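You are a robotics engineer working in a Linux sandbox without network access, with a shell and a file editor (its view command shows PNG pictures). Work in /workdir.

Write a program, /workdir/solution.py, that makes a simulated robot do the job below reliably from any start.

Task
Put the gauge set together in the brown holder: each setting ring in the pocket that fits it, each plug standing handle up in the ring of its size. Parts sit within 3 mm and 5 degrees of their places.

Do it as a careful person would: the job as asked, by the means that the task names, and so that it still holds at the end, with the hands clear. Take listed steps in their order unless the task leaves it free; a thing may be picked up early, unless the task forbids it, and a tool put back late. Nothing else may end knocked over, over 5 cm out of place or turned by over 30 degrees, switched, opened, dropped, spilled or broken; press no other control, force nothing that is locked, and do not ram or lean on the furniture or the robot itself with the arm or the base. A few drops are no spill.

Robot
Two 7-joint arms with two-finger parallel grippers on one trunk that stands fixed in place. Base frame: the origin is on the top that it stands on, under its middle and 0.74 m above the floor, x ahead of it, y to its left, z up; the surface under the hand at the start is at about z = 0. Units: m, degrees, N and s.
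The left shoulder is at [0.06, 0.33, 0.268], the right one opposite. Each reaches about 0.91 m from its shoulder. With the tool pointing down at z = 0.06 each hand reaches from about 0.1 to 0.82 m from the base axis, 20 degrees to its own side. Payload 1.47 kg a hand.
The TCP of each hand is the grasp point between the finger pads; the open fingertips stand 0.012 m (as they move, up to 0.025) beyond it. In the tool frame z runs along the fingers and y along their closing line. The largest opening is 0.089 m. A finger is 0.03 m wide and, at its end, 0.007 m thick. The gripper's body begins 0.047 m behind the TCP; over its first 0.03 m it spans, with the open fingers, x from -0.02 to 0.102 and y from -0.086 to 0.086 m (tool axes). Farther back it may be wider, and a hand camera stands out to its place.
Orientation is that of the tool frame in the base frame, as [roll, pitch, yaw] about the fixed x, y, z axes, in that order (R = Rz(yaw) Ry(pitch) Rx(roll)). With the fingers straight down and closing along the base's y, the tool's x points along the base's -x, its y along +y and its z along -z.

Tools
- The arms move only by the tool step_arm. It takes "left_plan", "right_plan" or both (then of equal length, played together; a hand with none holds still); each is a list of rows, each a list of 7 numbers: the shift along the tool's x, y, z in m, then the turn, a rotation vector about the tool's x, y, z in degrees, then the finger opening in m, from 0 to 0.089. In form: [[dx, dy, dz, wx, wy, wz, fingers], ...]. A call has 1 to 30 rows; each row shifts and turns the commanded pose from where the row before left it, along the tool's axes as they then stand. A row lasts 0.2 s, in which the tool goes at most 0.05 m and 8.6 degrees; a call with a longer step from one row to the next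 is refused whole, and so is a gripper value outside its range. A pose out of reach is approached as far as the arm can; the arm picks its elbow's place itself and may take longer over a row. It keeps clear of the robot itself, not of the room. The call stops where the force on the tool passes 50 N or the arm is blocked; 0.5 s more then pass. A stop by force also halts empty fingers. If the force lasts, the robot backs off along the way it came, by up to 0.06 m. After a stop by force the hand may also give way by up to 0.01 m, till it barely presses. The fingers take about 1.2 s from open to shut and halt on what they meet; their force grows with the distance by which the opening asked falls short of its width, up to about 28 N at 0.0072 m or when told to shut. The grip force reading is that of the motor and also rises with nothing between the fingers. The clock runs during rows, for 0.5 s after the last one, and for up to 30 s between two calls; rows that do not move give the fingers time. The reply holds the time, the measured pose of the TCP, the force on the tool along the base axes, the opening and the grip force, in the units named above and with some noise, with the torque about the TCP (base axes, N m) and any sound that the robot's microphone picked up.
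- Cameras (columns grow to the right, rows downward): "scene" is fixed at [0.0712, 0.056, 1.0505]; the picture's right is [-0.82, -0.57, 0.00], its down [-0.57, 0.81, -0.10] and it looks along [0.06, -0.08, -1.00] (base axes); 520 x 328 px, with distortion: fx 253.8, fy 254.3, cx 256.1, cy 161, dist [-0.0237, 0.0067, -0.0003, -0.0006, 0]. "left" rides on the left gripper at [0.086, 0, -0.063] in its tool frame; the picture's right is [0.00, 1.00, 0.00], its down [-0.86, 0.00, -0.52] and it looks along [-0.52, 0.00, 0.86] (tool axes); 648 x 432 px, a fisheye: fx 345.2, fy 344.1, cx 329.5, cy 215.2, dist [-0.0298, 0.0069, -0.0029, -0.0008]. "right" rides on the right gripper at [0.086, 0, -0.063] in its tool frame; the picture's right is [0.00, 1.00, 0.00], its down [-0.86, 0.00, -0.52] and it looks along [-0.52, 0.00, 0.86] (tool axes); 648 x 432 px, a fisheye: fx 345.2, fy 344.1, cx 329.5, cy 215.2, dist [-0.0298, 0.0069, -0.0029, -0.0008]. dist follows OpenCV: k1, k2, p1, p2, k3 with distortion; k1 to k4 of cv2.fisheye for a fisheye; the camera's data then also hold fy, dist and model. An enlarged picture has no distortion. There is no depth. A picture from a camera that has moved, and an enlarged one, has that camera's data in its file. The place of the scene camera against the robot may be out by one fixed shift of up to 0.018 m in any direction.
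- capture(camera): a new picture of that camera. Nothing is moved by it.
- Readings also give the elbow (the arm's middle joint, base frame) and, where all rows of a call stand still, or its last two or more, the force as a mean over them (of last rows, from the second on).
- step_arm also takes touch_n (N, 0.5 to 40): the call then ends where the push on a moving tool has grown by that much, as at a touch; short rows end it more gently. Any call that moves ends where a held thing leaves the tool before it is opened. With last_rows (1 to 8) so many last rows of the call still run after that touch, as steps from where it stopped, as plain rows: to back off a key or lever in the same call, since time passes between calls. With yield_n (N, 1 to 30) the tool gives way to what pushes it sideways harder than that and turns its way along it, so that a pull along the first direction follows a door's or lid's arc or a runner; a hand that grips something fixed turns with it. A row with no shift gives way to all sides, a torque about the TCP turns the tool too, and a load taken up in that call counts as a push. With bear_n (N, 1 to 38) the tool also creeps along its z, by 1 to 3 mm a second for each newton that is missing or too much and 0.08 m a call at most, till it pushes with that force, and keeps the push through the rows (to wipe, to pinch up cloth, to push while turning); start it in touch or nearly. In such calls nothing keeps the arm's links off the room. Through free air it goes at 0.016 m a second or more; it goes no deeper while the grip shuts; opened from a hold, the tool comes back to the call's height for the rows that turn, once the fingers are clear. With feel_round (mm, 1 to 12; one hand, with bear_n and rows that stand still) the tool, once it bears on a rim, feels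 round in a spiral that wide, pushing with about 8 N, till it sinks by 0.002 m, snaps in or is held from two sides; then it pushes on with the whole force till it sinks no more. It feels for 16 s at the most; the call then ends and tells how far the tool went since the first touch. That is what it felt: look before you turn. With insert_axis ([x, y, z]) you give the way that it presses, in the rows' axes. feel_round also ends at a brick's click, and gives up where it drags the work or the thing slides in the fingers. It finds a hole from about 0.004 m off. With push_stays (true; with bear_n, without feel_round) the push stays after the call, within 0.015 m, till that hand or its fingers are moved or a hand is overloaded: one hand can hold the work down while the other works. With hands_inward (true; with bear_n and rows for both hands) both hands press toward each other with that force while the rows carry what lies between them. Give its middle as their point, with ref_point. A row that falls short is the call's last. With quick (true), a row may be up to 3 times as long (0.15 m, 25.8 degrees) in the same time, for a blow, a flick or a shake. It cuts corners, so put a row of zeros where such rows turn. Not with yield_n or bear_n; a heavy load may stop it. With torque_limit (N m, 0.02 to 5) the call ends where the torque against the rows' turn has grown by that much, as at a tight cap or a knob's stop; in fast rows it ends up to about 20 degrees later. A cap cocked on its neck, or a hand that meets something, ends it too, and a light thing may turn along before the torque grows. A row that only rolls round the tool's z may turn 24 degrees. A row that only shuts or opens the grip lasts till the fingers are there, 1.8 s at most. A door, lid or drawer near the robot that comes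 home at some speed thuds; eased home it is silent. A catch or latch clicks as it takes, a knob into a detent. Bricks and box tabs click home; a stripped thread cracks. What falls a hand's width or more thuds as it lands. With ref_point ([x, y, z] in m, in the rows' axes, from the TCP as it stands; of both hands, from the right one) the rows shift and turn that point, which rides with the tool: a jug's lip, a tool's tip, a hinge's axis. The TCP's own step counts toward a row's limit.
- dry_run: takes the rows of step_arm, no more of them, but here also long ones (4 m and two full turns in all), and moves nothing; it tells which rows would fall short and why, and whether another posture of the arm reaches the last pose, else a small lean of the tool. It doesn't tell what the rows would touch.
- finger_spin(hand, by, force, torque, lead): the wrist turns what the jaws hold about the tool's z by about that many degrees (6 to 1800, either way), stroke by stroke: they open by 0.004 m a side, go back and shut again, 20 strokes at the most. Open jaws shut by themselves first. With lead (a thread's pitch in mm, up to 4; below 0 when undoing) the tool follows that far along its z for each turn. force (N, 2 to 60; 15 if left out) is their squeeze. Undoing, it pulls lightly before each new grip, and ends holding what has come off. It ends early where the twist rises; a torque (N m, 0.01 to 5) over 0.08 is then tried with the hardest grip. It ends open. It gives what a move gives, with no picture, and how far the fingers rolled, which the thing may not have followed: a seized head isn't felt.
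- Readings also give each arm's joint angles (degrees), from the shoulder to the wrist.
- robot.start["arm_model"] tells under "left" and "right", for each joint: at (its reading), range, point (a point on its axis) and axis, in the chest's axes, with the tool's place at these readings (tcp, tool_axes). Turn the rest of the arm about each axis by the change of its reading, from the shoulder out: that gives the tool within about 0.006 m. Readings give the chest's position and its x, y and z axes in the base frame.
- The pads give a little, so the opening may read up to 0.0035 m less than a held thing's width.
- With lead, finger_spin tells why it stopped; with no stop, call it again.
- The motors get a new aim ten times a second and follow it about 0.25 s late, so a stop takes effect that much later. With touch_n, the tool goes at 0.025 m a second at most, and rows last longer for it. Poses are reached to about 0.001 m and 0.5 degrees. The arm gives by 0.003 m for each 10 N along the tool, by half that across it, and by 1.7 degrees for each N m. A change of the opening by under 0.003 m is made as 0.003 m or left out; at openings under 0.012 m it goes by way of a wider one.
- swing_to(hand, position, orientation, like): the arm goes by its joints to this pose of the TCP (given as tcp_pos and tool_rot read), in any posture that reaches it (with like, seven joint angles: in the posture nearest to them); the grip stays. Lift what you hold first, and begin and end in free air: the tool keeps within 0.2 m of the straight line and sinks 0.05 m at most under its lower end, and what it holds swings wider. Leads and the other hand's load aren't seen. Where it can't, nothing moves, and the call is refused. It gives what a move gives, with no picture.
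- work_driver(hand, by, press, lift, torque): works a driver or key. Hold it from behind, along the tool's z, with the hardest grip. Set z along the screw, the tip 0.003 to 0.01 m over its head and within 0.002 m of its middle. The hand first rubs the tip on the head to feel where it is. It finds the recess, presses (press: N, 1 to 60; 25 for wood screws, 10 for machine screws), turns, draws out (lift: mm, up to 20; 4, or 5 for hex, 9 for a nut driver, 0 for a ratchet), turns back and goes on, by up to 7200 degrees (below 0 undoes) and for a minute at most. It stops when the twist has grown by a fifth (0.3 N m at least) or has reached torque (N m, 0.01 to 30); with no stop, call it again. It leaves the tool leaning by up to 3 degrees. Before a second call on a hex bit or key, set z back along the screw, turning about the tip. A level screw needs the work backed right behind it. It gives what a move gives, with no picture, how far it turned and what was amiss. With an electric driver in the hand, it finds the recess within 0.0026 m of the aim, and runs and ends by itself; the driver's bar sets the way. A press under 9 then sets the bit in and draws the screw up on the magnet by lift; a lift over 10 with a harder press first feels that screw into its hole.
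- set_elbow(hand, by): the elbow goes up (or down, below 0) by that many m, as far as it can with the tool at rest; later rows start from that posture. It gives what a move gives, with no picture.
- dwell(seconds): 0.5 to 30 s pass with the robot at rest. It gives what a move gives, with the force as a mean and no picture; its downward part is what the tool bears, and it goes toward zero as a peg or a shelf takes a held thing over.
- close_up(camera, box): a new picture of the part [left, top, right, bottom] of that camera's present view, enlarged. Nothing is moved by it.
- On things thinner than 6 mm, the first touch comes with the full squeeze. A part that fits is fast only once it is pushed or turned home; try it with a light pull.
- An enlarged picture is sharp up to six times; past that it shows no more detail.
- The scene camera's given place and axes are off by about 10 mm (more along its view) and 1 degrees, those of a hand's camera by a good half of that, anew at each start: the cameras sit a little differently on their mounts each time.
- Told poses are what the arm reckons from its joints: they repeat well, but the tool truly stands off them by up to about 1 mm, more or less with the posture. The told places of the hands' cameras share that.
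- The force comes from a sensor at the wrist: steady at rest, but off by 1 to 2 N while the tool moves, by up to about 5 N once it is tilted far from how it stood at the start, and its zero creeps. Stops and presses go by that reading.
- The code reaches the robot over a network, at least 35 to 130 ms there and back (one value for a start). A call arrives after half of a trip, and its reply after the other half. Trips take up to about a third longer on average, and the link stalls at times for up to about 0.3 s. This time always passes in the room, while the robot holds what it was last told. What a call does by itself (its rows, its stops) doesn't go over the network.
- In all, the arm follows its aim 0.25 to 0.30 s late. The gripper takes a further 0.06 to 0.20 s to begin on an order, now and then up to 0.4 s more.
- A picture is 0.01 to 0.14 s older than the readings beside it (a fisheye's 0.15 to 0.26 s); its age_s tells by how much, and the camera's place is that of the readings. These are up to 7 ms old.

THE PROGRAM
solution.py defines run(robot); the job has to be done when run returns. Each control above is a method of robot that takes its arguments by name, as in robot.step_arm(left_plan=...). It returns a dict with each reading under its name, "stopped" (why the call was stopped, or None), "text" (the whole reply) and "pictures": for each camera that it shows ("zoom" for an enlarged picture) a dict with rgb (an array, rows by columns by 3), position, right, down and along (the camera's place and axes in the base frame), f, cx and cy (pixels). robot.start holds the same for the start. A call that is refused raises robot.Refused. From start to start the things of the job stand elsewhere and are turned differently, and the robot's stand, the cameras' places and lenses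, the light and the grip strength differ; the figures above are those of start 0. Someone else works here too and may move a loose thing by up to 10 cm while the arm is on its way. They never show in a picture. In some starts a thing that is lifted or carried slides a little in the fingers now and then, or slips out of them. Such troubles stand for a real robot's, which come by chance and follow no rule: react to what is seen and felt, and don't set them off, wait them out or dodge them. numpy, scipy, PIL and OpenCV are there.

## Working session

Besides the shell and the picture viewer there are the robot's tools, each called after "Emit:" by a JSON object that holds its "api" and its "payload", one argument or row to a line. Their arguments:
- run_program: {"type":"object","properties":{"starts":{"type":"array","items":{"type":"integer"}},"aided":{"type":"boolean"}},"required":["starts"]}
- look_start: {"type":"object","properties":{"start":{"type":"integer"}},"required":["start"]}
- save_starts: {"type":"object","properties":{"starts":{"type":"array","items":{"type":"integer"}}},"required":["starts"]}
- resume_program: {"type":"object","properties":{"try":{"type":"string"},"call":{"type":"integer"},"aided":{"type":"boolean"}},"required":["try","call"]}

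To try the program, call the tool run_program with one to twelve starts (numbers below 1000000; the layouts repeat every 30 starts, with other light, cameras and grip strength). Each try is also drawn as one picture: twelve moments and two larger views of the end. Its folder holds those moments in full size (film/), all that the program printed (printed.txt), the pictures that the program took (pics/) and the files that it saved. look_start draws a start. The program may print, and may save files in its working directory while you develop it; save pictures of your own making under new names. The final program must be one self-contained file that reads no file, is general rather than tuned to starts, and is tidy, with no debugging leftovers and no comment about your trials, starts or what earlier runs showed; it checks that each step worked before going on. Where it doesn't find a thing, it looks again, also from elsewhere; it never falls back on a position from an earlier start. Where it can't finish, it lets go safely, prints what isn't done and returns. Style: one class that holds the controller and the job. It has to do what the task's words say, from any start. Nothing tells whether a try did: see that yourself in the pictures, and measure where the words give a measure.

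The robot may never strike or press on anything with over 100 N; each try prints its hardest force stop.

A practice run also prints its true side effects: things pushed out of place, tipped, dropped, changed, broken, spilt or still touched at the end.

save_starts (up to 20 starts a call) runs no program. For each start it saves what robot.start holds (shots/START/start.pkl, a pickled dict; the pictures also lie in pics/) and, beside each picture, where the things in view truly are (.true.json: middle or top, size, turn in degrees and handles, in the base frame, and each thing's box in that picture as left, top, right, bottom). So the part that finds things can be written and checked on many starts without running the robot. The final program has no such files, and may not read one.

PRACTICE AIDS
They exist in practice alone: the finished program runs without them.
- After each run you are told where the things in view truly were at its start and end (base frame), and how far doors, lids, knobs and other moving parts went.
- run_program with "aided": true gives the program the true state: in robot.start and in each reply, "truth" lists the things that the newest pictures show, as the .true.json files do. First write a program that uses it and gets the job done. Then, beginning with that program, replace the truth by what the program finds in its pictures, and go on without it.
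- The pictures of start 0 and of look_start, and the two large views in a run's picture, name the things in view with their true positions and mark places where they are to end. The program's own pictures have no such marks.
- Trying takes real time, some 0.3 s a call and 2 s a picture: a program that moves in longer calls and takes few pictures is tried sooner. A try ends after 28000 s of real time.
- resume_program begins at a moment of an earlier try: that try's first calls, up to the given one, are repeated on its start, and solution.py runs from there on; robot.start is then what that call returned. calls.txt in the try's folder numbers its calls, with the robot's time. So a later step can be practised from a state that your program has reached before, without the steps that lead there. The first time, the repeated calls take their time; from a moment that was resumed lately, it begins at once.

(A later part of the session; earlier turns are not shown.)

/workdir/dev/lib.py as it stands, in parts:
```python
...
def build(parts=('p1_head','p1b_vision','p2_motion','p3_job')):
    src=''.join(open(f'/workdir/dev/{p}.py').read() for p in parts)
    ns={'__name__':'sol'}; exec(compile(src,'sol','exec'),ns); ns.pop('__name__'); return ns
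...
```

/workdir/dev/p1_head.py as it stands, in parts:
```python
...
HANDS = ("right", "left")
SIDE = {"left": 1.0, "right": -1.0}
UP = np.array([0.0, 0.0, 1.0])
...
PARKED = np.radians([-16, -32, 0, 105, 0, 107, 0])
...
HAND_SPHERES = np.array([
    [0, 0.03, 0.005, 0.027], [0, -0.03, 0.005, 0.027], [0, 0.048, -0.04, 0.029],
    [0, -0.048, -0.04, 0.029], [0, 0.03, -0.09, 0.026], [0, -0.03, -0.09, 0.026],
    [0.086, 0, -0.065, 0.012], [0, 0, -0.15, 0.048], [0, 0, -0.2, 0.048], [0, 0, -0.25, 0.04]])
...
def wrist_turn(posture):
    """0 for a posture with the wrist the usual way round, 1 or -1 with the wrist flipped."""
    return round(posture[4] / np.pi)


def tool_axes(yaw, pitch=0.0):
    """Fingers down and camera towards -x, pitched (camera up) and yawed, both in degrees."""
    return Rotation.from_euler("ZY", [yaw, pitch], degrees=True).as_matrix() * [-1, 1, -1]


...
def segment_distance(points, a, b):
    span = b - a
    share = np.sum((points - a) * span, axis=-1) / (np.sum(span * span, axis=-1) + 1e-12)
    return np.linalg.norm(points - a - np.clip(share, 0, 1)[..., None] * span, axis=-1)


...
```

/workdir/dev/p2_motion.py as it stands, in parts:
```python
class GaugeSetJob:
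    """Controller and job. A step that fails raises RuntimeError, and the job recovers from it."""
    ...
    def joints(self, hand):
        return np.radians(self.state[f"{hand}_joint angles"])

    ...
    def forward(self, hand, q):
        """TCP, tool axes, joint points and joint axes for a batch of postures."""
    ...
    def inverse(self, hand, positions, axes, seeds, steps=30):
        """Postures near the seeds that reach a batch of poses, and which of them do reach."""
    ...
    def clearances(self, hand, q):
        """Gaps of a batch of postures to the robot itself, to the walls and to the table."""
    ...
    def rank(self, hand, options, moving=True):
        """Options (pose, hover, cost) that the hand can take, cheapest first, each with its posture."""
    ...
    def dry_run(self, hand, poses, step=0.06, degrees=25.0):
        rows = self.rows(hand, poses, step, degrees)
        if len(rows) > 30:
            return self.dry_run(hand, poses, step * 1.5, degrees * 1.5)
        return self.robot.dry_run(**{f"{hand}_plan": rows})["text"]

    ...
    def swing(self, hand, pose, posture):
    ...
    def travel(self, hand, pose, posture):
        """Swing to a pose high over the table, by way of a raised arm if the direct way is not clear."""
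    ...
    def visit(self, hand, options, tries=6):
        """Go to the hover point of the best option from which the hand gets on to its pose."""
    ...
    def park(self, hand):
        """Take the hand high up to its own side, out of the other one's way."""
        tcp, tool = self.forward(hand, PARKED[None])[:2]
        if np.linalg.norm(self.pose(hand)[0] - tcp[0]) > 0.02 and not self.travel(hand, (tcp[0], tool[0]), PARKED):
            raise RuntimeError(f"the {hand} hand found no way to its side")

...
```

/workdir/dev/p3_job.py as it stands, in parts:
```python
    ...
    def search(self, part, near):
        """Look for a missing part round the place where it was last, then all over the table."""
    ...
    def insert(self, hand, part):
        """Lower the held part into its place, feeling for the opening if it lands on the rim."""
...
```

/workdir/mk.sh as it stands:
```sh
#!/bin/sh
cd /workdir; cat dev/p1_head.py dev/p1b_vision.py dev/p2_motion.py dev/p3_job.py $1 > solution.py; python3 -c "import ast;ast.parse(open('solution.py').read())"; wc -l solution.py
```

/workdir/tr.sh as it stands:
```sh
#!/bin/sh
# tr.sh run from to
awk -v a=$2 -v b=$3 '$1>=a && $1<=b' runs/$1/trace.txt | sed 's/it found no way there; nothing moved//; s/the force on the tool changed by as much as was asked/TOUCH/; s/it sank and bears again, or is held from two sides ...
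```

```bash
cd /workdir; cat > dev/probe1.py <<'E'

import re
def run(robot):
    global PARKED
    j=GaugeSetJob(robot); j.terrain[:]=0
    hand,other='right','left'
    sh=np.array([0.06,0.33,0])
    base=PARKED.copy()
    for name,P in (('cur',[-16,-32,0,105,0,107,0]),('j1=0',[0,-32,0,105,0,107,0]),('j1=-60',[-60,-10,0,105,0,85,0]),('-90up',[-90,0,0,70,0,90,0]),('back',[0,-60,0,90,0,120,0]),('out',[-75,30,0,40,0,100,0])):
        P=np.radians(P)
        t,R,pts,_=j.forward(other,P[None])
        j.park(hand)
        ok=j.swing(other,(t[0],R[0]),P)
        print(name,ok,np.round(t[0],2),'elbow',np.round(pts[0,3],2),np.round(np.degrees(j.joints(other))),j.state['left_elbow'])
        if not ok: continue
        for yaw in (0,90,180,270):
            ax=tool_axes(yaw); pos=np.array([0.36,0.08,0.17])
            if not j.visit(hand,[Record(pose=(pos,ax),hover=pos,cost=0)]): print('no visit',yaw); continue
            line=f'  yaw {yaw:3d} q {np.round(np.degrees(j.joints(hand)))} '
            for z in (0.03,0.12,0.2):
                line+=f' | z{z}: '
                for ang in (-80,-45,-10):
                    d=np.array([np.cos(np.radians(ang)),np.sin(np.radians(ang)),0])
                    rs=np.arange(0.29,0.05,-0.01)
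                    poses=[(sh+0.3*d+z*UP,ax)]+[(sh+r*d+z*UP,ax) for r in rs]
                    rows=j.rows(hand,poses,step=10,degrees=300)
                    tx=robot.dry_run(right_plan=rows)['text']
                    m=re.search(r'\(row (\d+): ([^;]*);',tx)
                    line+= f"{0.31-0.01*int(m[1]):.2f}{'' if 'other arm' in m[2] else '['+m[2][-12:]+']'} " if m else 'ok '
            print(line)
E
./mk.sh dev/probe1.py
```

```text
1421 solution.py
```

Emit:
{"api": "run_program", "payload": {
  "starts": [0]
}}

```text
start 0: the program ran to its end; ended at 150 s after 252 calls; force stops 0; side effects: none; picture: runs/012_start0/film.png
truly, at the start (base frame, m): setting ring middle [0.178, 0.18, 0.009], turned -34.0 degrees; setting plug middle [0.332, -0.352, 0.043], turned -93.0 degrees; setting ring middle [0.383, -0.063, 0.009], turned 128.0 degrees; setting plug middle [0.327, -0.452, 0.043], turned -93.0 degrees; setting ring middle [0.364, -0.143, 0.009], turned -72.0 degrees; setting plug middle [0.334, -0.306, 0.043], turned -93.0 degrees; setting ring middle [0.055, 0.094, 0.009], turned 157.0 degrees; setting plug middle [0.405, -0.465, 0.035], turned 140.0 degrees; setting ring middle [0.321, 0.138, 0.009], turned -155.0 degrees; setting plug middle [0.494, -0.351, 0.035], turned -18.0 degrees; inner link middle [0.34, 0.4, 0.015], turned -94.0 degrees; inner link middle [0.41, 0.46, 0.015], turned -88.0 degrees; outer plate middle [0.265, 0.399, 0.022], turned -90.0 degrees; stock tub middle [0.55, 0.025, 0.03], turned -87.0 degrees; outer plate middle [0.205, 0.399, 0.022], turned -90.0 degrees; inner link middle [0.34, 0.52, 0.015], turned -87.0 degrees
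truly, at the end (base frame, m): setting ring middle [0.178, 0.18, 0.009], turned -34.0 degrees; setting plug middle [0.332, -0.352, 0.043], turned -93.0 degrees; setting ring middle [0.383, -0.063, 0.009], turned 128.0 degrees; setting plug middle [0.327, -0.452, 0.043], turned -93.0 degrees; setting ring middle [0.364, -0.143, 0.009], turned -72.0 degrees; setting plug middle [0.334, -0.306, 0.043], turned -93.0 degrees; setting ring middle [0.055, 0.094, 0.009], turned 157.0 degrees; setting plug middle [0.405, -0.465, 0.035], turned 140.0 degrees; setting ring middle [0.321, 0.138, 0.009], turned -155.0 degrees; setting plug middle [0.494, -0.351, 0.035], turned -18.0 degrees; stock tub middle [0.55, 0.025, 0.03], turned -87.0 degrees; inner link middle [0.34, 0.4, 0.015], turned -94.0 degrees; outer plate middle [0.265, 0.399, 0.022], turned -90.0 degrees; outer plate middle [0.205, 0.399, 0.022], turned -90.0 degrees; inner link middle [0.41, 0.46, 0.015], turned -88.0 degrees; plate rest middle [0.235, 0.455, 0.01], turned -90.0 degrees
 [  24.   12.   31.  114.   -7.   56. -121.]  | z0.03: 0.14[robot's body] 0.17 0.17  | z0.12: 0.15 0.17 0.18  | z0.2: 0.17 0.18 0.23 
  yaw  90 q [ 77.  12. -25. 114.   6.  56. 139.]  | z0.03: 0.12 0.17 0.17  | z0.12: 0.15 0.17 0.17  | z0.2: 0.15 0.18 0.21 
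  yaw 180 q [ 61.  11.  -8. 114.   2.  56.  53.]  | z0.03: 0.14[robot's body] 0.17 0.16  | z0.12: 0.15 0.17 0.18  | z0.2: 0.17 0.18 0.18 
  yaw 270 q [ 48.  11.   6. 114.  -1.  56. -35.]  | z0.03: 0.16[robot's body] 0.17 0.16  | z0.12: 0.17 0.17 0.17  | z0.2: 0.20 0.19 0.21 
-90up True [0.06 0.83 0.55] elbow [0.06 0.38 0.56] [-84.   0.  -7.  70.   0.  90.  -0.] [0.0598, 0.3832, 0.5609]
  yaw   0 q [  25.   12.   31.  113.   -8.   56. -121.]  | z0.03: 0.14[robot's body] 0.14 0.17  | z0.12: 0.15 0.15 0.19  | z0.2: 0.15 0.18 0.24 
  yaw  90 q [ 76.  12. -24. 114.   6.  56. 140.]  | z0.03: 0.11[robot's body] 0.13 0.18  | z0.12: 0.12 0.15 0.18  | z0.2: 0.12 0.16 0.22 
  yaw 180 q [ 62.  11.  -8. 114.   2.  56.  52.]  | z0.03: 0.14[robot's body] 0.13 0.17  | z0.12: 0.15 0.15 0.18  | z0.2: 0.15 0.18 0.19 
  yaw 270 q [ 49.  11.   6. 114.  -1.  55. -35.]  | z0.03: 0.16[robot's body] 0.13 0.17  | z0.12: 0.17 0.16 0.19  | z0.2: 0.17 0.20 0.22 
back True [0.13 0.33 0.62] elbow [-0.17  0.33  0.46] [-104.  -47.  -13.   81.   39.  151.  -79.] [0.0931, 0.1538, 0.506]
  yaw   0 q [  24.   12.   32.  114.   -8.   56. -120.]  | z0.03: 0.15 0.19 0.18  | z0.12: 0.22 0.20 0.18  | z0.2: 0.26 0.24 0.25 
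  yaw  90 q [ 76.  12. -24. 114.   6.  56. 140.]  | z0.03: 0.15 0.19 0.19  | z0.12: 0.22 0.20 0.19  | z0.2: 0.26 0.24 0.22 
  yaw 180 q [ 60.  11.  -6. 114.   1.  56.  53.]  | z0.03: 0.15 0.19 0.18  | z0.12: 0.22 0.20 0.18  | z0.2: 0.26 0.24 0.20 
  yaw 270 q [ 51.  11.   3. 114.  -1.  56. -36.]  | z0.03: 0.16[robot's body] 0.19 0.18  | z0.12: 0.22 0.20 0.20  | z0.2: 0.26 0.24 0.21 
out True [0.22 0.91 0.46] elbow [0.11 0.52 0.5 ] [-73.  30.  -3.  40.   2. 100.  -1.] [0.1119, 0.5161, 0.4949]
  yaw   0 q [  24.   13.   32.  113.   -8.   56. -121.]  | z0.03: 0.14[robot's body] 0.15 0.17  | z0.12: 0.15 0.16 0.19  | z0.2: 0.16 0.18 0.24 
  yaw  90 q [ 75.  12. -22. 114.   5.  56. 140.]  | z0.03: 0.11 0.15 0.17  | z0.12: 0.12 0.16 0.18  | z0.2: 0.12 0.17 0.22 
  yaw 180 q [ 61.  11.  -7. 114.   1.  56.  53.]  | z0.03: 0.14[robot's body] 0.15 0.18  | z0.12: 0.14 0.16 0.18  | z0.2: 0.16 0.19 0.19 
  yaw 270 q [ 47.  11.   8. 114.  -2.  56. -35.]  | z0.03: 0.16[robot's body] 0.15 0.17  | z0.12: 0.17 0.16 0.19  | z0.2: 0.18 0.20 0.22
```

```bash
cd /workdir; cat runs/012_start0/printed.txt | head -16
```

```text
cur True [0.32 0.4  0.47] elbow [-0.05  0.3   0.54] [-15. -32.  -0. 105.  -0. 107.   0.] [-0.048, 0.3013, 0.5441]
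  yaw   0 q [  24.   12.   32.  114.   -8.   56. -121.]  | z0.03: 0.17 0.15 0.17[robot's body]  | z0.12: 0.18 0.16 0.17  | z0.2: 0.22 0.20 0.18 
  yaw  90 q [ 78.  12. -25. 114.   6.  56. 139.]  | z0.03: 0.17 0.15 0.16  | z0.12: 0.18 0.15 0.14[robot's body]  | z0.2: 0.19 0.18 0.16 
  yaw 180 q [ 61.  11.  -7. 114.   2.  56.  53.]  | z0.03: 0.17 0.15 0.12[robot's body]  | z0.12: 0.19 0.16 0.12  | z0.2: 0.22 0.17 0.12 
  yaw 270 q [ 48.  10.   6. 114.  -2.  55. -35.]  | z0.03: 0.17 0.15 0.16[robot's body]  | z0.12: 0.19 0.16 0.14[robot's body]  | z0.2: 0.24 0.18 0.16 
j1=0 True [0.33 0.33 0.47] elbow [-0.05  0.33  0.54] [ -0. -32.   0. 105.   0. 107.   0.] [-0.0519, 0.329, 0.544]
  yaw   0 q [  24.   12.   32.  114.   -8.   56. -121.]  | z0.03: 0.16 0.12 0.17[robot's body]  | z0.12: 0.17 0.15 0.17  | z0.2: 0.21 0.19 0.30 
  yaw  90 q [ 76.  12. -23. 114.   5.  56. 140.]  | z0.03: 0.16 0.13 0.16[robot's body]  | z0.12: 0.18 0.13 0.15  | z0.2: 0.18 0.17 0.30 
  yaw 180 q [ 61.  11.  -7. 114.   2.  56.  53.]  | z0.03: 0.16 0.13 0.12  | z0.12: 0.18 0.14 0.12  | z0.2: 0.21 0.14 0.30 
  yaw 270 q [ 48.  11.   7. 114.  -2.  56. -35.]  | z0.03: 0.16 0.12 0.16[robot's body]  | z0.12: 0.19 0.14 0.15  | z0.2: 0.23 0.17 0.30 
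j1=-60 True [0.27 0.7  0.37] elbow [0.06 0.33 0.57] [-59. -10.  -1. 105.   0.  85.   0.] [0.0601, 0.3321, 0.566]
  yaw   0 q [  24.   12.   31.  114.   -7.   56. -121.]  | z0.03: 0.14[robot's body] 0.17 0.17  | z0.12: 0.15 0.17 0.18  | z0.2: 0.17 0.18 0.23 
  yaw  90 q [ 77.  12. -25. 114.   6.  56. 139.]  | z0.03: 0.12 0.17 0.17  | z0.12: 0.15 0.17 0.17  | z0.2: 0.15 0.18 0.21 
  yaw 180 q [ 61.  11.  -8. 114.   2.  56.  53.]  | z0.03: 0.14[robot's body] 0.17 0.16  | z0.12: 0.15 0.17 0.18  | z0.2: 0.17 0.18 0.18 
  yaw 270 q [ 48.  11.   6. 114.  -1.  56. -35.]  | z0.03: 0.16[robot's body] 0.17 0.16  | z0.12: 0.17 0.17 0.17  | z0.2: 0.20 0.19 0.21 
-90up True [0.06 0.83 0.55] elbow [0.06 0.38 0.56] [-84.   0.  -7.  70.   0.  90.  -0.] [0.0598, 0.3832, 0.5609]
```

View /workdir/runs/012_start0/film.png

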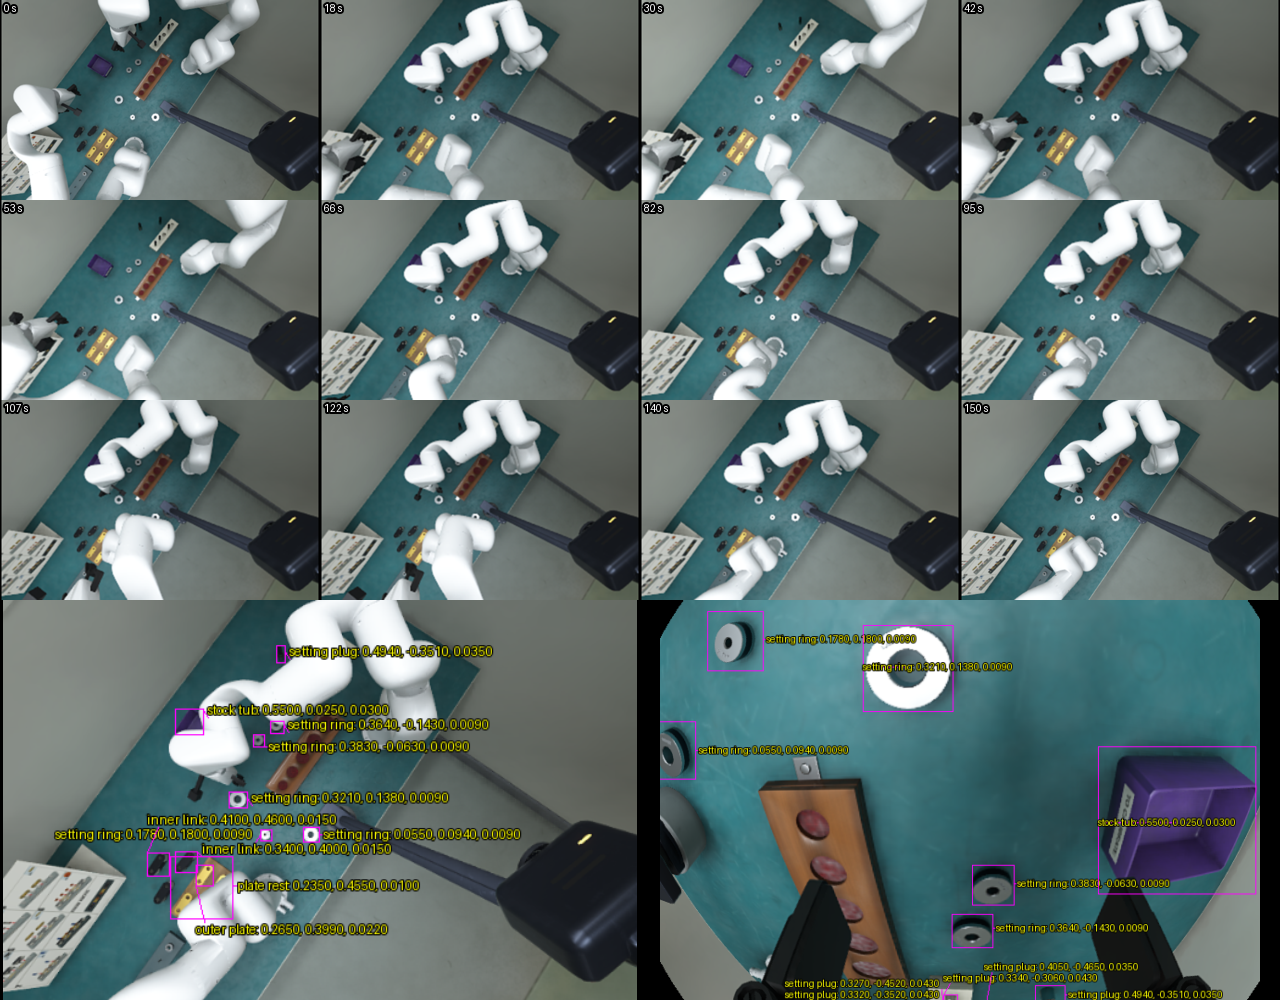

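```bash
cd /workdir; cat > dev/probe1.py <<'E'

import re,pickle
def run(robot):
    j=GaugeSetJob(robot); j.terrain[:]=0
    D=[]
    for hand,other in (('right','left'),('left','right')):
        sh=np.array([0.06,0.33*SIDE[other],0])
        j.park(hand); j.park(other)
        for yaw,pitch,flip in ((0,0,0),(90,0,0),(180,0,0),(270,0,0),(45,0,0),(135,0,0),(225,0,0),(315,0,0),(0,0,1),(90,0,1),(180,0,1),(270,0,1)):
            ax=tool_axes(yaw,pitch); pos=np.array([0.33,0.03*SIDE[other],0.17])
            opts=[o for o in j.rank(hand,[Record(pose=(pos,ax),hover=pos,cost=0)]) if abs(wrist_turn(o.posture))==flip]
            if not opts: print('none',hand,yaw,flip); continue
            if wrist_turn(opts[0].posture)!=wrist_turn(j.joints(hand)):
                for w in (j.joints(hand),opts[0].posture):
                    q=np.radians([30,-17,0,145,180*wrist_turn(w)*0.95,20*(-1 if wrist_turn(w) else 1),0]); q[6]=w[6]
                    t,R=j.forward(hand,q[None])[:2]
                    print('flip via',j.swing(hand,(t[0],R[0]),q),np.round(t[0],2),np.round(np.degrees(q)),np.round(np.degrees(j.joints(hand))))
            if not j.travel(hand,(pos,ax),opts[0].posture): print('no visit',hand,yaw,flip,np.round(np.degrees(opts[0].posture))); continue
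            for z in (0.03,0.1,0.17,0.24):
                for ang in (-85,-60,-35,-10):
                    d=np.array([np.cos(np.radians(ang)),np.sin(np.radians(ang))*SIDE[other],0])
                    rs=np.arange(0.29,0.05,-0.01)
                    poses=[(sh+0.3*d+z*UP,ax)]+[(sh+r*d+z*UP,ax) for r in rs]
                    rows=j.rows(hand,poses,step=10,degrees=300)
                    tx=robot.dry_run(**{hand+'_plan':rows})['text']
                    m=re.search(r'\(row (\d+): ([^;]*);',tx)
                    if m: D.append(dict(hand=hand,q=j.joints(hand),qo=j.joints(other),ax=ax,pos=poses[int(m[1])-1][0]+0.005*d,row=int(m[1]),why=m[2],yaw=yaw,flip=flip,z=z,ang=ang))
    pickle.dump(D,open('D.pkl','wb'))
E
./mk.sh dev/probe1.py; python3 - <<'E'
import pickle
s=pickle.load(open('/workdir/shots/0/start.pkl','rb'))
import pprint
pprint.pprint(s['arm_model']['right'],width=200,compact=True)
E
```

```text
1419 solution.py
{'at': [60.13, -23.54, -21.77, 118.71, -8.46, 83.39, -139.05],
 'axis': [[0.0, 0.0, 1.0], [-0.8671, 0.4981, 0.0], [-0.1989, -0.3463, 0.9168], [-0.6359, 0.7574, 0.1481], [0.7495, 0.6519, -0.1151], [-0.6561, 0.7547, 0.0019], [-0.0013, 0.0014, -1.0]],
 'point': [[0.06, -0.33, 0.0], [0.06, -0.33, 0.0], [0.0017, -0.4315, 0.2687], [0.0409, -0.4024, 0.2881], [0.3118, -0.1821, 0.3248], [0.3118, -0.1821, 0.3248], [0.3691, -0.1321, 0.2278]],
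 'range': [[-175.0, 175.0], [-116.0, 118.0], [-175.0, 175.0], [-3.0, 181.0], [-175.0, 175.0], [-95.0, 178.0], [-175.0, 175.0]],
 'slides': [False, False, False, False, False, False, False],
 'tcp': [0.3689, -0.1319, 0.078],
 'tool_axes': [[-1.0, -0.0009, 0.0013], [-0.0009, 1.0, 0.0014], [-0.0013, 0.0014, -1.0]]}
```

Emit:
{"api": "run_program", "payload": {
  "starts": [0]
}}

```text
start 0: the program ran to its end; ended at 184 s after 425 calls; force stops 0; side effects: none; picture: runs/013_start0/film.png
truly, at the start (base frame, m): setting ring middle [0.178, 0.18, 0.009], turned -34.0 degrees; setting plug middle [0.332, -0.352, 0.043], turned -93.0 degrees; setting ring middle [0.383, -0.063, 0.009], turned 128.0 degrees; setting plug middle [0.327, -0.452, 0.043], turned -93.0 degrees; setting ring middle [0.364, -0.143, 0.009], turned -72.0 degrees; setting plug middle [0.334, -0.306, 0.043], turned -93.0 degrees; setting ring middle [0.055, 0.094, 0.009], turned 157.0 degrees; setting plug middle [0.405, -0.465, 0.035], turned 140.0 degrees; setting ring middle [0.321, 0.138, 0.009], turned -155.0 degrees; setting plug middle [0.494, -0.351, 0.035], turned -18.0 degrees; inner link middle [0.34, 0.4, 0.015], turned -94.0 degrees; inner link middle [0.41, 0.46, 0.015], turned -88.0 degrees; outer plate middle [0.265, 0.399, 0.022], turned -90.0 degrees; stock tub middle [0.55, 0.025, 0.03], turned -87.0 degrees; outer plate middle [0.205, 0.399, 0.022], turned -90.0 degrees; inner link middle [0.34, 0.52, 0.015], turned -87.0 degrees
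truly, at the end (base frame, m): setting ring middle [0.178, 0.18, 0.009], turned -34.0 degrees; setting plug middle [0.332, -0.352, 0.043], turned -93.0 degrees; setting ring middle [0.383, -0.063, 0.009], turned 128.0 degrees; setting plug middle [0.327, -0.452, 0.043], turned -93.0 degrees; setting ring middle [0.364, -0.143, 0.009], turned -72.0 degrees; setting plug middle [0.334, -0.306, 0.043], turned -93.0 degrees; setting ring middle [0.055, 0.094, 0.009], turned 157.0 degrees; setting plug middle [0.405, -0.465, 0.035], turned 140.0 degrees; setting ring middle [0.321, 0.138, 0.009], turned -155.0 degrees; setting plug middle [0.494, -0.351, 0.035], turned -18.0 degrees; stock tub middle [0.55, 0.025, 0.03], turned -87.0 degrees; gauge stand middle [0.329, -0.402, 0.012], turned -93.0 degrees
flip via True [ 0.47 -0.09  0.24] [ 30. -17.   0. 145.   0.  20. -83.] [ 31. -17.  -1. 145.  -1.  20. -82.]
flip via True [ 0.35 -0.13  0.17] [  30.  -17.    0.  145. -171.  -20.   34.] [  28.  -17.    0.  145. -167.  -20.   29.]
flip via True [0.47 0.09 0.24] [  30.  -17.    0.  145.    0.   20. -160.] [  30.  -17.   -0.  145.    0.   20. -160.]
flip via True [0.35 0.13 0.17] [  30.  -17.    0.  145. -171.  -20.   34.] [  27.  -17.    2.  145. -167.  -20.   29.]
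flip via True [0.35 0.13 0.17] [  30.  -17.    0.  145. -171.  -20.  127.] [  25.  -17.    3.  145. -166.  -20.  121.]
flip via True [0.38 0.18 0.17] [  30.  -17.    0.  145.  171.  -20. -110.] [  36.  -17.   -4.  145.  165.  -20. -103.]
```

```bash
cd /workdir; cat > tmp/t22.py <<'E'
import sys; sys.path.insert(0,'dev')
from lib import *
ns=build(); globals().update(ns)
D=pickle.load(open('runs/013_start0/D.pkl','rb'))
st=pickle.load(open('shots/0/start.pkl','rb')); j=GaugeSetJob(Record(start=st))
import collections
print(collections.Counter((d['hand'],d['flip'],d['why'],d['row']==1) for d in D))
for hand in HANDS:
  for flip in (0,1):
    print(hand,flip)
    for yaw in sorted({d['yaw'] for d in D if d['flip']==flip}):
        line=f'{yaw:3d} '
        for z in (0.03,0.1,0.17,0.24):
            line+=' | '
            for ang in (-85,-60,-35,-10):
                d=[d for d in D if (d['hand'],d['flip'],d['yaw'],d['z'],d['ang'])==(hand,flip,yaw,z,ang)]
                if not d: line+='  --   '; continue
                d=d[0]
                q,ok=j.inverse(hand,d['pos'][None],d['ax'][None],d['q'][None]); d['qq']=q[0]
                c=j.clearances(hand,q)[0][0]
                line+=f"{31-d['row']:2d}{'o' if 'other' in d['why'] else 'b' if 'body' in d['why'] else '?'}{c*1000:3.0f} "
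        print(line)
pickle.dump(D,open('tmp/D.pkl','wb'))
E
python3 tmp/t22.py
```

```text
Traceback (most recent call last):
  File "/workdir/tmp/t22.py", line 5, in <module>
    st=pickle.load(open('shots/0/start.pkl','rb')); j=GaugeSetJob(Record(start=st))
                                                      ~~~~~~~~~~~^^^^^^^^^^^^^^^^^^
  File "sol", line 441, in __init__
AttributeError: 'types.SimpleNamespace' object has no attribute 'Refused'
```

```bash
cd /workdir; sed -i 's/Record(start=st)/Record(start=st,Refused=Exception)/' tmp/t22.py tmp/t15.py; python3 tmp/t22.py
```

```text
Counter({('right', 0, 'the arm would meet the other arm', False): 101, ('left', 0, 'the arm would meet the other arm', False): 101, ('left', 1, 'the arm would meet the other arm', False): 32, ('right', 1, 'the arm would meet the other arm', False): 26, ('left', 0, "the arm would meet the robot's body", False): 12, ('left', 1, 'the arm is stretched', True): 12, ('right', 1, 'the arm is stretched', True): 11, ('right', 0, "the arm would meet the robot's body", False): 10, ('right', 1, 'joint 6 at its end (1 is at the shoulder)', True): 9, ('right', 0, 'joint 1 at its end (1 is at the shoulder)', True): 8, ('left', 0, 'joint 1 at its end (1 is at the shoulder)', True): 8, ('left', 1, 'joint 6 at its end (1 is at the shoulder)', True): 8, ('right', 0, "the arm would meet the robot's body", True): 7, ('right', 1, 'the arm is stretched', False): 7, ('left', 0, "the arm would meet the robot's body", True): 6, ('right', 1, "the arm would meet the robot's body", True): 4, ('right', 1, 'joint 6 at its end (1 is at the shoulder)', False): 4, ('left', 1, 'the arm is stretched', False): 4, ('left', 1, 'joint 6 at its end (1 is at the shoulder)', False): 4, ('right', 1, "the arm would meet the robot's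 body", False): 3, ('left', 1, "the arm would meet the robot's body", True): 3, ('right', 0, 'joint 1 at its end (1 is at the shoulder)', False): 2, ('left', 0, 'joint 1 at its end (1 is at the shoulder)', False): 1, ('left', 1, "the arm would meet the robot's body", False): 1})
right 0
  0  | 30b -8 16o 22 13o -6 17b  4  | 30b -3 17o 32 13o -6 17o  4  | 21o 43 18o 42 21o 66 18o 14  | 22o 42 18o 42 19o 51 15o -7 
 45  | 30b  2 27? 83 30?188 30?212  | 17o-22 26? 94 30?189 30?207  | 18o 28 21o 78 30?171 30?213  | 19o 54 21o 66 30?158 30?186 
 90  | 30b-26 16o 42 14o  5 16b 14  | 17o 34 16o 42 13o -4 15b  4  | 19o 39 17o 53 18o 44 15o  4  | 19o 45 17o 53 17o 35 14o -5 
135  | 30b-20 16o 20 13o 12 12b -8  | 17o  5 16o 31 14o 22 13o 10  | 18o 36 18o 60 14o 30 13o 10  | 19o 58 17o 65 13o 31 12o  2 
180  | 17o 23 16o 22 13o 10 13o 12  | 18o 33 16o 22 13o 10 12o  2  | 21o 43 17o 32 15o 29 13o 22  | 22o 42 17o 32 12o  2  8o-17 
225  | 17o-14 16o 15 16o 14 14b  5  | 17o 14 18o 35 15b  4 13o -5  | 18o 39 21o 65 16o 14 12o-14  | 19o 54 21o 66 15o  5 12o-13 
270  | 30b-26 16o 13 13o -4 16b 14  | 18o 13 16o 13 15o 15 15b  4  | 24o 32 17o 22 18o 44 15o  4  | 25o 34 17o 28 17o 35 14o -5 
315  | 30b-20 16o -2 17o  4 14b  2  | 17o 21 16o -2 17o  4 14b  2  | 18o 41 24o 77 19o 24 14o  2  | 22o 49 23o 68 16o  2 12o -5 
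right 1
  0  | 30b -8 21o 67 17? 30 30?132  | 30b -3 19o 51 19? 48 30?101  | 22b 40 17o 32 22? 28 30? 80  | 22o 45 18o 42 30? 76 30? 81 
 90  | 30b-26 22o 67 17? 36 30?142  | 26o 21 19o 47 19? 55 30?102  | 22b 32 17o 45 23? 29 30? 81  | 19o 17 17o 53 30? 65 30? 81 
180  | 25o 12 21o 65 17? 49 30?141  | 26o 19 19o 51 19? 56 30?101  | 22b 38 17o 32 22? 28 30? 80  | 22o 46 17o 32 30? 76 30? 82 
270  | 30b-26 21o 60 17o 36 30?141  | 26o 21 19o 41 19? 55 30?101  | 24o 46 17o 22 22? 28 30? 81  | 25o 45 17o 28 30? 76 30? 82 
left 0
  0  | 30b -8 16o 22 13o -6 17b  4  | 18o 33 17o 31 13o -6 17o  4  | 21o 43 18o 41 21o 66 18o 14  | 22o 41 18o 42 19o 51 15o -7 
 45  | 30b-20 16o -2 17b  4 14b  2  | 18o 44 16o -2 17o  4 13b -6  | 18o 44 24o 76 19o 24 14o  2  | 22o 41 23o 68 16o  2 12o -5 
 90  | 30b-26 16o 13 13o -5 16b 14  | 18o 12 17o 22 15o 15 15b  4  | 24o 31 17o 22 18o 44 15o  4  | 25o 33 17o 28 17o 35 14o -5 
135  | 17o 38 16o 15 16b 14 14b  5  | 18o 47 18o 35 15b  4 13b -5  | 18o 47 21o 65 16o 14 12o-14  | 19o 53 21o 65 15o  5 12o-13 
180  | 17o 23 16o 22 13o 10 13o 12  | 19o 43 16o 22 13o 10 12o  2  | 21o 43 17o 32 15o 29 13o 22  | 22o 42 17o 32 12o  2  9o -8 
225  | 30b-20 16o 42 13o 12 12o  1  | 18o 54 16o 42 13o 12 11o -8  | 18o 54 18o 67 14o 30 13o 10  | 19o 53 17o 66 14o 41 12o  2 
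270  | 30b-26 16o 42 14o  5 16b 14  | 18o 34 16o 42 14o  5 15b  4  | 19o 39 17o 53 18o 44 15o  4  | 19o 45 17o 53 17o 35 14o -5 
315  | 30b  2 27? 83 30?189 30?212  | 18o -3 17o 99 30?187 30?207  | 18o 28 21o 78 30?170 30?214  | 19o 54 21o 65 30?158 30?185 
left 1
  0  | 30b -8 21o 67 18o 38 30?132  | 26o 19 19o 51 19? 48 30?101  | 22b 40 18o 41 22? 28 30? 80  | 23o 44 18o 42 30? 76 30? 82 
 90  | 30b-26 21o 60 18o 44 30?141  | 26o 21 19o 41 19? 55 30?101  | 24o 46 17o 22 22? 28 30? 80  | 25o 45 17o 28 30? 65 30? 81 
180  | 24o 15 24o 47 19o 40 30?120  | 25o 22 24o 59 19? 57 30? 73  | 22o 15 21o 47 23? 28 30? 45  | 23o 30 17o 32 30? 57 30? 44 
270  | 30b-26 24o 46 19o 39 30?119  | 25o 28 24o 59 19? 54 30? 72  | 22o 15 21o 46 23? 28 30? 46  | 19o -6 17o 33 30? 57 30? 45 
```

```bash
cd /workdir; cat > tmp/t23.py <<'E'
import sys; sys.path.insert(0,'dev')
from lib import *
ns=build(); globals().update(ns)
D=[d for d in pickle.load(open('tmp/D.pkl','rb')) if 'other' in d['why'] and d['hand']=='right' and d['row']>1]
st=pickle.load(open('shots/0/start.pkl','rb')); j=GaugeSetJob(Record(start=st,Refused=Exception))
q=np.array([d['qq'] for d in D]); hand='right'
tcp,tool,points,axes=j.forward(hand,q)
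ot,_,op,oa=j.forward('left',D[0]['qo'][None]); op=op[0]; oa=oa[0]; print(op.round(3),oa.round(2))
S,U,E,W=op[[0,2,3,4]]; A=-oa[1]
def model(x,detail=False):
    HS=HAND_SPHERES.copy()
    forearm=points[:,None,4]+SIDE[hand]*axes[:,None,4]*np.array([0,.08,.16])[:,None]
    c=np.concatenate([tcp[:,None]+HS[:,:3]@tool.transpose(0,2,1),forearm],1); r=np.r_[HS[:,3],.055,.045,.045]
    caps=[(S*[1,1,0],S-.1*UP,x[0]),(S-.1*UP,S,x[1]),(S+x[2]*A,S+x[3]*A,x[4]),(S+x[5]*A,U,x[6]),(E,W,.075),(W,ot[0],.075)]
    g=np.array([segment_distance(c,a,b)-r-rr for a,b,rr in caps])
    if detail: return g
    return g.min((0,2))
from scipy.optimize import least_squares
best=None
rng=np.random.default_rng(0)
x0=np.array([.075,.07,-.04,.05,.07,.05,.07])
for k in range(20):
    f=least_squares(lambda x:np.r_[model(x),0.05*(x-x0)],x0+rng.normal(0,.015,7),loss='soft_l1',f_scale=0.01)
    if best is None or f.cost<best.cost: best=f
print(best.x.round(3)); r=model(best.x); print(np.percentile(r,[0,5,25,50,75,95,100]).round(3))
g=model(best.x,True)
for i in np.argsort(-np.abs(r))[:25]:
    d=D[i]; k=np.unravel_index(g[:,i].argmin(),g[:,i].shape); print(d['flip'],d['yaw'],d['z'],d['ang'],round(r[i]*1000),k,np.degrees(d['qq']).round())
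E
python3 tmp/t23.py
```

```text
[[ 0.06   0.33   0.268]
 [ 0.06   0.33   0.268]
 [-0.091  0.289  0.516]
 [-0.048  0.301  0.544]
 [ 0.245  0.384  0.719]
 [ 0.245  0.384  0.719]
 [ 0.318  0.405  0.622]] [[ 0.    0.   -1.  ]
 [-0.26  0.97  0.  ]
 [ 0.52  0.14 -0.85]
 [-0.27  0.96 -0.  ]
 [-0.92 -0.26 -0.29]
 [-0.27  0.96 -0.  ]
 [-0.01 -0.    1.  ]]
[ 0.069  0.077 -0.04   0.177 -0.005  0.09   0.05 ]
[-0.034 -0.015 -0.009 -0.001  0.008  0.025  0.029]
0 135 0.03 -35 -34 (np.int64(3), np.int64(10)) [112.  47. -40.  96.  37.  52. 102.]
1 180 0.03 -85 -29 (np.int64(2), np.int64(10)) [ 109.   36.  -31.  109. -154.  -43. -117.]
1 0 0.03 -60 29 (np.int64(2), np.int64(9)) [  97.   50.  -34.   85. -148.  -54.   54.]
1 90 0.03 -60 27 (np.int64(3), np.int64(10)) [  90.   46.  -22.   87. -160.  -51.  -29.]
0 45 0.17 -60 27 (np.int64(3), np.int64(2)) [ 174.  -36.  -88.  121.  -45.   61. -116.]
1 180 0.03 -60 27 (np.int64(3), np.int64(10)) [  95.   49.  -31.   85. -151.  -54. -124.]
1 180 0.1 -85 26 (np.int64(3), np.int64(10)) [ 113.   27.  -35.  109. -160.  -50. -112.]
1 270 0.03 -35 26 (np.int64(3), np.int64(11)) [  83.   82.  -48.   25. -132.  -81.  154.]
1 270 0.24 -85 25 (np.int64(3), np.int64(6)) [ 114.   19.  -35.   94. -168.  -70.  166.]
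0 270 0.24 -85 25 (np.int64(3), np.int64(6)) [ 41. -17.  42. 128.  12.  66. -14.]
1 270 0.1 -85 25 (np.int64(3), np.int64(10)) [ 111.   26.  -32.  109. -162.  -50.  160.]
1 270 0.03 -60 25 (np.int64(3), np.int64(10)) [  94.   49.  -29.   85. -153.  -53.  147.]
0 315 0.17 -35 22 (np.int64(1), np.int64(6)) [109.  28. -42.  97.  21.  63. -75.]
0 90 0.17 -35 21 (np.int64(3), np.int64(2)) [ 50.  26.  30.  96. -14.  62. 174.]
0 270 0.17 -35 21 (np.int64(3), np.int64(3)) [ 46.  27.  34.  96. -17.  62.  -5.]
1 90 0.1 -85 21 (np.int64(3), np.int64(10)) [ 105.   25.  -23.  108. -167.  -49.  -15.]
0 0 0.17 -35 20 (np.int64(3), np.int64(6)) [ 44.  24.  33.  99. -15.  61. -99.]
0 180 0.17 -10 20 (np.int64(1), np.int64(7)) [ 58.  43.  32.  70. -23.  73.  90.]
0 225 0.17 -60 20 (np.int64(2), np.int64(5)) [121.   9. -46. 119.   8.  55.  26.]
0 135 0.24 -35 -20 (np.int64(3), np.int64(2)) [116.  32. -50.  82.  25.  77. 109.]
0 315 0.17 -60 19 (np.int64(3), np.int64(6)) [115.   4. -41. 124.   3.  54. -63.]
0 180 0.24 -10 -19 (np.int64(1), np.int64(1)) [ 63.  43.  36.  60. -24.  84.  93.]
0 180 0.17 -35 18 (np.int64(3), np.int64(7)) [ 49.  29.  35.  93. -18.  64.  89.]
1 270 0.17 -85 16 (np.int64(3), np.int64(6)) [ 112.   25.  -34.   99. -165.  -61.  163.]
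0 270 0.17 -85 16 (np.int64(3), np.int64(6)) [ 42.  -8.  44. 134.   7.  53.  -9.]
```

```bash
cd /workdir; grep -n "assemble\|!!\|pick ->\|carry ->\|set_aside" runs/011_start26/trace.txt | cut -c1-170 | head -70
```

```text
68:185  227.1  assemble the 8 mm ring
72:196  242.3    pick -> right cost 0.4 direct True q [ 54.  27.   7. 116.  -6.  37. -10.] w 0.032 grip [0.0, 0.2, 32.0]
73:200  246.7    carry -> True q [ 57.  -3.  17. 138.   1.  45. -17.]
86:225  271.4  assemble the 12 mm ring
90:236  287.5    pick -> left cost 0.5 direct True q [ 13.  -0.   6. 156.   0.  24. -27.] w 0.0377 grip [-0.6, -0.8, 31.7]
91:240  292.6    carry -> True q [ 43. -18.  28. 151.  12.  45. -29.]
99:250  303.6  assemble the 16 mm ring
103:261  318.1    pick -> left cost 0.3 direct True q [ 42.  20.   9. 128.  -6.  32. -20.] w 0.0435 grip [-0.3, 0.4, 32.3]
104:265  322.6    carry -> True q [ 50.  -5.  23. 140.   3.  45. -19.]
112:275  333.5  assemble the 20 mm ring
134:318  380.2    pick -> left cost 5.2 direct True q [146.  -6. -57. 160. 168. -23. -50.] w 0.05 grip [0.6, -0.3, 30.0]
145:339  400.0    carry -> False q [ 54.  35.  34.  84. 160. -67. -29.]
146:339  400.0    set_aside left
147:341  403.5      carry -> True q [ 21.  30.  28.  98. 164. -56.  -5.]
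150:348  413.4  assemble the 20 mm ring
153:356  427.3    !! the fingers met something on their way down
156:358  429.3  assemble the 20 mm ring
159:366  440.0    !! the fingers met something on their way down
162:368  441.9  assemble the 20 mm ring
165:376  452.7    !! the fingers met something on their way down
168:378  454.6  assemble the 20 mm ring
171:386  465.3    !! the fingers met something on their way down
174:388  467.2  assemble the 20 mm ring
177:396  478.1    !! the fingers met something on their way down
180:398  480.0  assemble the 25 mm ring
189:418  511.0    pick -> left cost 6.5 direct True q [  70.  -12.  -44.  166.  160.  -23. -121.] w 0.0561 grip [0.1, -0.3, 29.7]
209:451  538.5    carry -> False q [ 22.  -6.   4. 103. 171. -78.  37.]
210:451  538.5    set_aside left
211:453  542.2      carry -> True q [ 31.  47.  27.  69. 159. -68.  73.]
214:460  552.1  assemble the 25 mm ring
218:472  570.9    pick -> left cost 0.7 direct True q [ 44.  26.   1. 119.  -0.  36. 105.] w 0.0561 grip [0.4, -0.6, 29.3]
219:476  576.1    carry -> True q [ 63.  20.  16. 111.  -6.  50. 112.]
226:485  603.2    !! the left hand did not arrive: out of reach
229:487  604.5  assemble the 25 mm ring
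234:492  605.9    !! the left hand did not arrive: out of reach
237:492  605.9  assemble the 25 mm ring
242:497  607.0    !! the left hand did not arrive: out of reach
245:497  607.0  assemble the 25 mm ring
250:502  608.2    !! the left hand did not arrive: out of reach
253:502  608.2  assemble the 25 mm ring
258:507  609.3    !! the left hand did not arrive: out of reach
261:507  609.3  assemble the 8 mm plug
266:512  611.6    !! the left hand did not arrive: out of reach
269:512  611.6  assemble the 8 mm plug
274:517  614.0    !! the left hand did not arrive: out of reach
277:517  614.0  assemble the 8 mm plug
282:522  616.4    !! the left hand did not arrive: out of reach
285:522  616.4  assemble the 8 mm plug
290:527  618.7    !! the left hand did not arrive: out of reach
293:527  618.7  assemble the 8 mm plug
298:532  621.1    !! the left hand did not arrive: out of reach
301:532  621.1  assemble the 8 mm plug
306:537  623.4    !! the left hand did not arrive: out of reach
309:537  623.4  assemble the 12 mm plug
314:542  625.4    !! the left hand did not arrive: out of reach
317:542  625.4  assemble the 12 mm plug
322:547  627.5    !! the left hand did not arrive: out of reach
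325:547  627.5  assemble the 12 mm plug
330:552  629.5    !! the left hand did not arrive: out of reach
333:552  629.5  assemble the 12 mm plug
338:557  631.5    !! the left hand did not arrive: out of reach
341:557  631.5  assemble the 12 mm plug
346:562  633.5    !! the left hand did not arrive: out of reach
349:562  633.5  assemble the 12 mm plug
354:567  635.6    !! the left hand did not arrive: out of reach
357:567  635.6  assemble the 16 mm plug
362:572  637.8    !! the left hand did not arrive: out of reach
365:572  637.8  assemble the 16 mm plug
370:577  640.1    !! the left hand did not arrive: out of reach
373:577  640.1  assemble the 16 mm plug
```

```bash
cd /workdir; ./tr.sh 011_start26 472 492 330; ./tr.sh 011_start26 280 341 200 | grep -v "^.*measure " | head -40
```

```text
472  570.9    pick -> left cost 0.7 direct True q [ 44.  26.   1. 119.  -0.  36. 105.] w 0.0561 grip [0.4, -0.6, 29.3]
476  576.1    carry -> True q [ 63.  20.  16. 111.  -6.  50. 112.]
477  576.1    measure_grip -> [SLID 0.66 0.75] ring4 q0.75 sh[0.77 0.92] at [174.2, -192.1, 94.8] tilt 1.4 err [-0.6, 1.1, -0.2] true tilt 0 grip [-0.6, -0.9, 29.5] axis [ 1. -0.]
477  576.1    sight_seat -> [-0.7, -0.2, 0.0]
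479  578.0    measure_grip -> [firm 0.90 0.91] ring4 q0.90 sh[1. 1.] at [174.3, -191.7, 29.4] tilt 0.1 err [-0.7, 0.3, 0.4] true tilt 1 grip [-0.7, -0.8, 29.8] axis [ 1. -0.]
481  581.6    step_arm left {'touch_n': 3} [175.5, -192.5, 47.2] F [-0.1, -0.2, -2.9] w 0.0561  9 (left hand): TOUCH [] 
482  599.2    step_arm left {'feel_round': 4} [175.1, -191.7, 41.4] F [2.9, -6.6, 4.0] w 0.0561  [] 
482  599.2    insert -> foot 11.6
485  603.2    !! the left hand did not arrive: out of reach
485  603.2  recover 
485  603.2  recover 
487  604.5  assemble the 25 mm ring
488  604.5    dry left hand would fall short: row 1, 2 (row 1: the arm would meet the other arm; short by 0.012 m and 0.0 degrees; no clear posture reaches the last pose from here; it does with the tool turned by [-13.0, -8.0, 0.0] degrees about th
489  604.5    dry left hand would fall short: row 1, 2 (row 1: the arm would meet the other arm; short by 0.012 m and 0.0 degrees; no clear posture reaches the last pose from here; it does with the tool turned by [-15.0, 4.0, 0.0] degrees about the
490  604.5    dry left hand would fall short: row 1, 2 (row 1: the arm would meet the other arm; short by 0.012 m and 0.0 degrees; no clear posture reaches the last pose from here; it does with the tool turned by [-15.0, 4.0, 0.0] degrees about the
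491  604.5    dry left hand would fall short: row 1 (row 1: the arm would meet the other arm; short by 0.012 m and 0.0 degrees; another posture of the arm reaches the last pose)
492  605.9    !! the left hand did not arrive: out of reach
492  605.9  recover 
492  605.9  recover 
492  605.9  assemble the 25 mm ring
281  340.4    REFUSED swing_to  [0.08  0.167 0.17 ] [ 81.   9.   7. 116.  -1.  55. -46.]
283  342.4    REFUSED swing_to  [0.08  0.167 0.17 ] [ 81.   9.   7. 116.  -1.  55. -46.]
284  342.4    REFUSED swing_to  [0.08  0.167 0.17 ] [ 82.   9.   6. 116.  -1.  55. -62.]
286  343.3    REFUSED swing_to  [0.08  0.167 0.17 ] [ 82.   9.   6. 116.  -1.  55. -62.]
288  344.5    REFUSED swing_to  [0.08  0.167 0.17 ] [ 82.   9.   6. 116.  -1.  55. -62.]
289  344.5    REFUSED swing_to  [0.08  0.167 0.17 ] [ 78.   9.  10. 116.  -2.  55.  29.]
291  345.5    REFUSED swing_to  [0.08  0.167 0.17 ] [ 78.   9.  10. 116.  -2.  55.  29.]
293  348.2    REFUSED swing_to  [0.08  0.167 0.17 ] [ 78.   9.  10. 116.  -2.  55.  29.]
294  348.2    REFUSED swing_to  [0.08  0.167 0.17 ] [ 78.   9.  10. 116.  -2.  55.  44.]
296  349.2    REFUSED swing_to  [0.08  0.167 0.17 ] [ 78.   9.  10. 116.  -2.  55.  44.]
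298  350.4    REFUSED swing_to  [0.08  0.167 0.17 ] [ 78.   9.  10. 116.  -2.  55.  44.]
299  350.4    REFUSED swing_to  [0.08  0.167 0.17 ] [ 77.   9.  11. 116.  -2.  55.  59.]
301  351.4    REFUSED swing_to  [0.08  0.167 0.17 ] [ 77.   9.  11. 116.  -2.  55.  59.]
303  352.6    REFUSED swing_to  [0.08  0.167 0.17 ] [ 77.   9.  11. 116.  -2.  55.  59.]
305  354.6    REFUSED swing_to  [0.08  0.167 0.17 ] [  31.  -35.   33.  154. -158.  -59.  -72.]
307  357.2    REFUSED swing_to  [0.08  0.167 0.17 ] [  31.  -35.   33.  154. -158.  -59.  -72.]
309  363.2    REFUSED swing_to  [0.08  0.167 0.17 ] [  31.  -35.   33.  154. -158.  -59.  -72.]
315  377.1    step_arm left {'touch_n': 4} [79.8, 165.7, 30.1] F [0.0, 0.0, 0.0] w 0.0721  [] 
318  380.2    pick -> left cost 5.2 direct True q [146.  -6. -57. 160. 168. -23. -50.] w 0.05 grip [0.6, -0.3, 30.0]
321  382.1    dry left hand would fall short: row 3, 4, 5, 6, 7, 8 (row 3: joint 1 at its end (1 is at the shoulder); short by 0.031 m and 5.0 degrees; another posture of the arm reaches the last pose
326  388.6    dry left hand would fall short: row 3 (row 3: the arm would meet the other arm; short by 0.042 m and 0.0 degrees; another posture of the arm reaches the last pose)
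327  388.6    dry left hand would fall short: row 3 (row 3: the arm would meet the other arm; short by 0.042 m and 0.0 degrees; another posture of the arm reaches the last pose)
329  389.9    dry left hand would fall short: row 2, 3 (row 2: the arm would meet the other arm; short by 0.01 m and 0.0 degrees; another posture of the arm reaches the last pose)
330  389.9    dry left hand would fall short: row 2, 3 (row 2: the arm would meet the other arm; short by 0.01 m and 0.0 degrees; another posture of the arm reaches the last pose)
332  391.2    dry left hand would fall short: row 3 (row 3: the arm would meet the other arm; short by 0.042 m and 0.0 degrees; another posture of the arm reaches the last pose)
334  395.6    dry left hand would fall short: row 3 (row 3: the arm would meet the other arm; short by 0.042 m and 0.0 degrees; another posture of the arm reaches the last pose)
336  398.7    dry left hand would fall short: row 2, 3 (row 2: the arm would meet the other arm; short by 0.01 m and 0.0 degrees; another posture of the arm reaches the last pose)
337  398.7    dry left hand would fall short: row 2, 3 (row 2: the arm would meet the other arm; short by 0.01 m and 0.0 degrees; another posture of the arm reaches the last pose)
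339  400.0    dry left hand would fall short: row 2, 3 (row 2: the arm would meet the other arm; short by 0.01 m and 0.0 degrees; another posture of the arm reaches the last pose)
339  400.0    carry -> False q [ 54.  35.  34.  84. 160. -67. -29.]
339  400.0    set_aside left
341  403.5      carry -> True q [ 21.  30.  28.  98. 164. -56.  -5.]
```

```bash
cd /workdir; cat >> tmp/t23.py <<'E'
print()
for x in ([.075,.075,-.04,.09,.07,.09,.06],[.075,.08,-.03,.10,.07,.08,.065],[.075,.085,-.03,.11,.06,.09,.065],[.075,.08,0,.11,.07,.11,.05],[.078,.078,0,.09,.078,0,.078],[.08,.08,0,.10,.08,0,.08]):
    r=model(np.array(x)); fl=np.array([d['flip'] for d in D])==1
    print(x,np.percentile(r[~fl],[0,5,25,50,75,95,100]).round(3),np.percentile(r[fl],[0,25,50,75,100]).round(3))
E
python3 tmp/t23.py | tail -6
```

```text
[0.075, 0.075, -0.04, 0.09, 0.07, 0.09, 0.06] [-0.053 -0.035 -0.028 -0.018 -0.005  0.007  0.017] [-0.032 -0.022 -0.006  0.007  0.017]
[0.075, 0.08, -0.03, 0.1, 0.07, 0.08, 0.065] [-0.062 -0.043 -0.032 -0.024 -0.012 -0.     0.015] [-0.041 -0.029 -0.015  0.001  0.007]
[0.075, 0.085, -0.03, 0.11, 0.06, 0.09, 0.065] [-0.061 -0.041 -0.029 -0.019 -0.008  0.004  0.013] [-0.041 -0.025 -0.013  0.005  0.01 ]
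[0.075, 0.08, 0, 0.11, 0.07, 0.11, 0.05] [-0.071 -0.051 -0.039 -0.027 -0.017 -0.001  0.015] [-0.051 -0.035 -0.023 -0.005 -0.   ]
[0.078, 0.078, 0, 0.09, 0.078, 0, 0.078] [-0.061 -0.043 -0.036 -0.026 -0.013  0.001  0.009] [-0.04  -0.03  -0.014 -0.001  0.009]
[0.08, 0.08, 0, 0.1, 0.08, 0, 0.08] [-0.072 -0.053 -0.042 -0.034 -0.019 -0.003  0.005] [-0.051 -0.039 -0.025 -0.009 -0.003]
```

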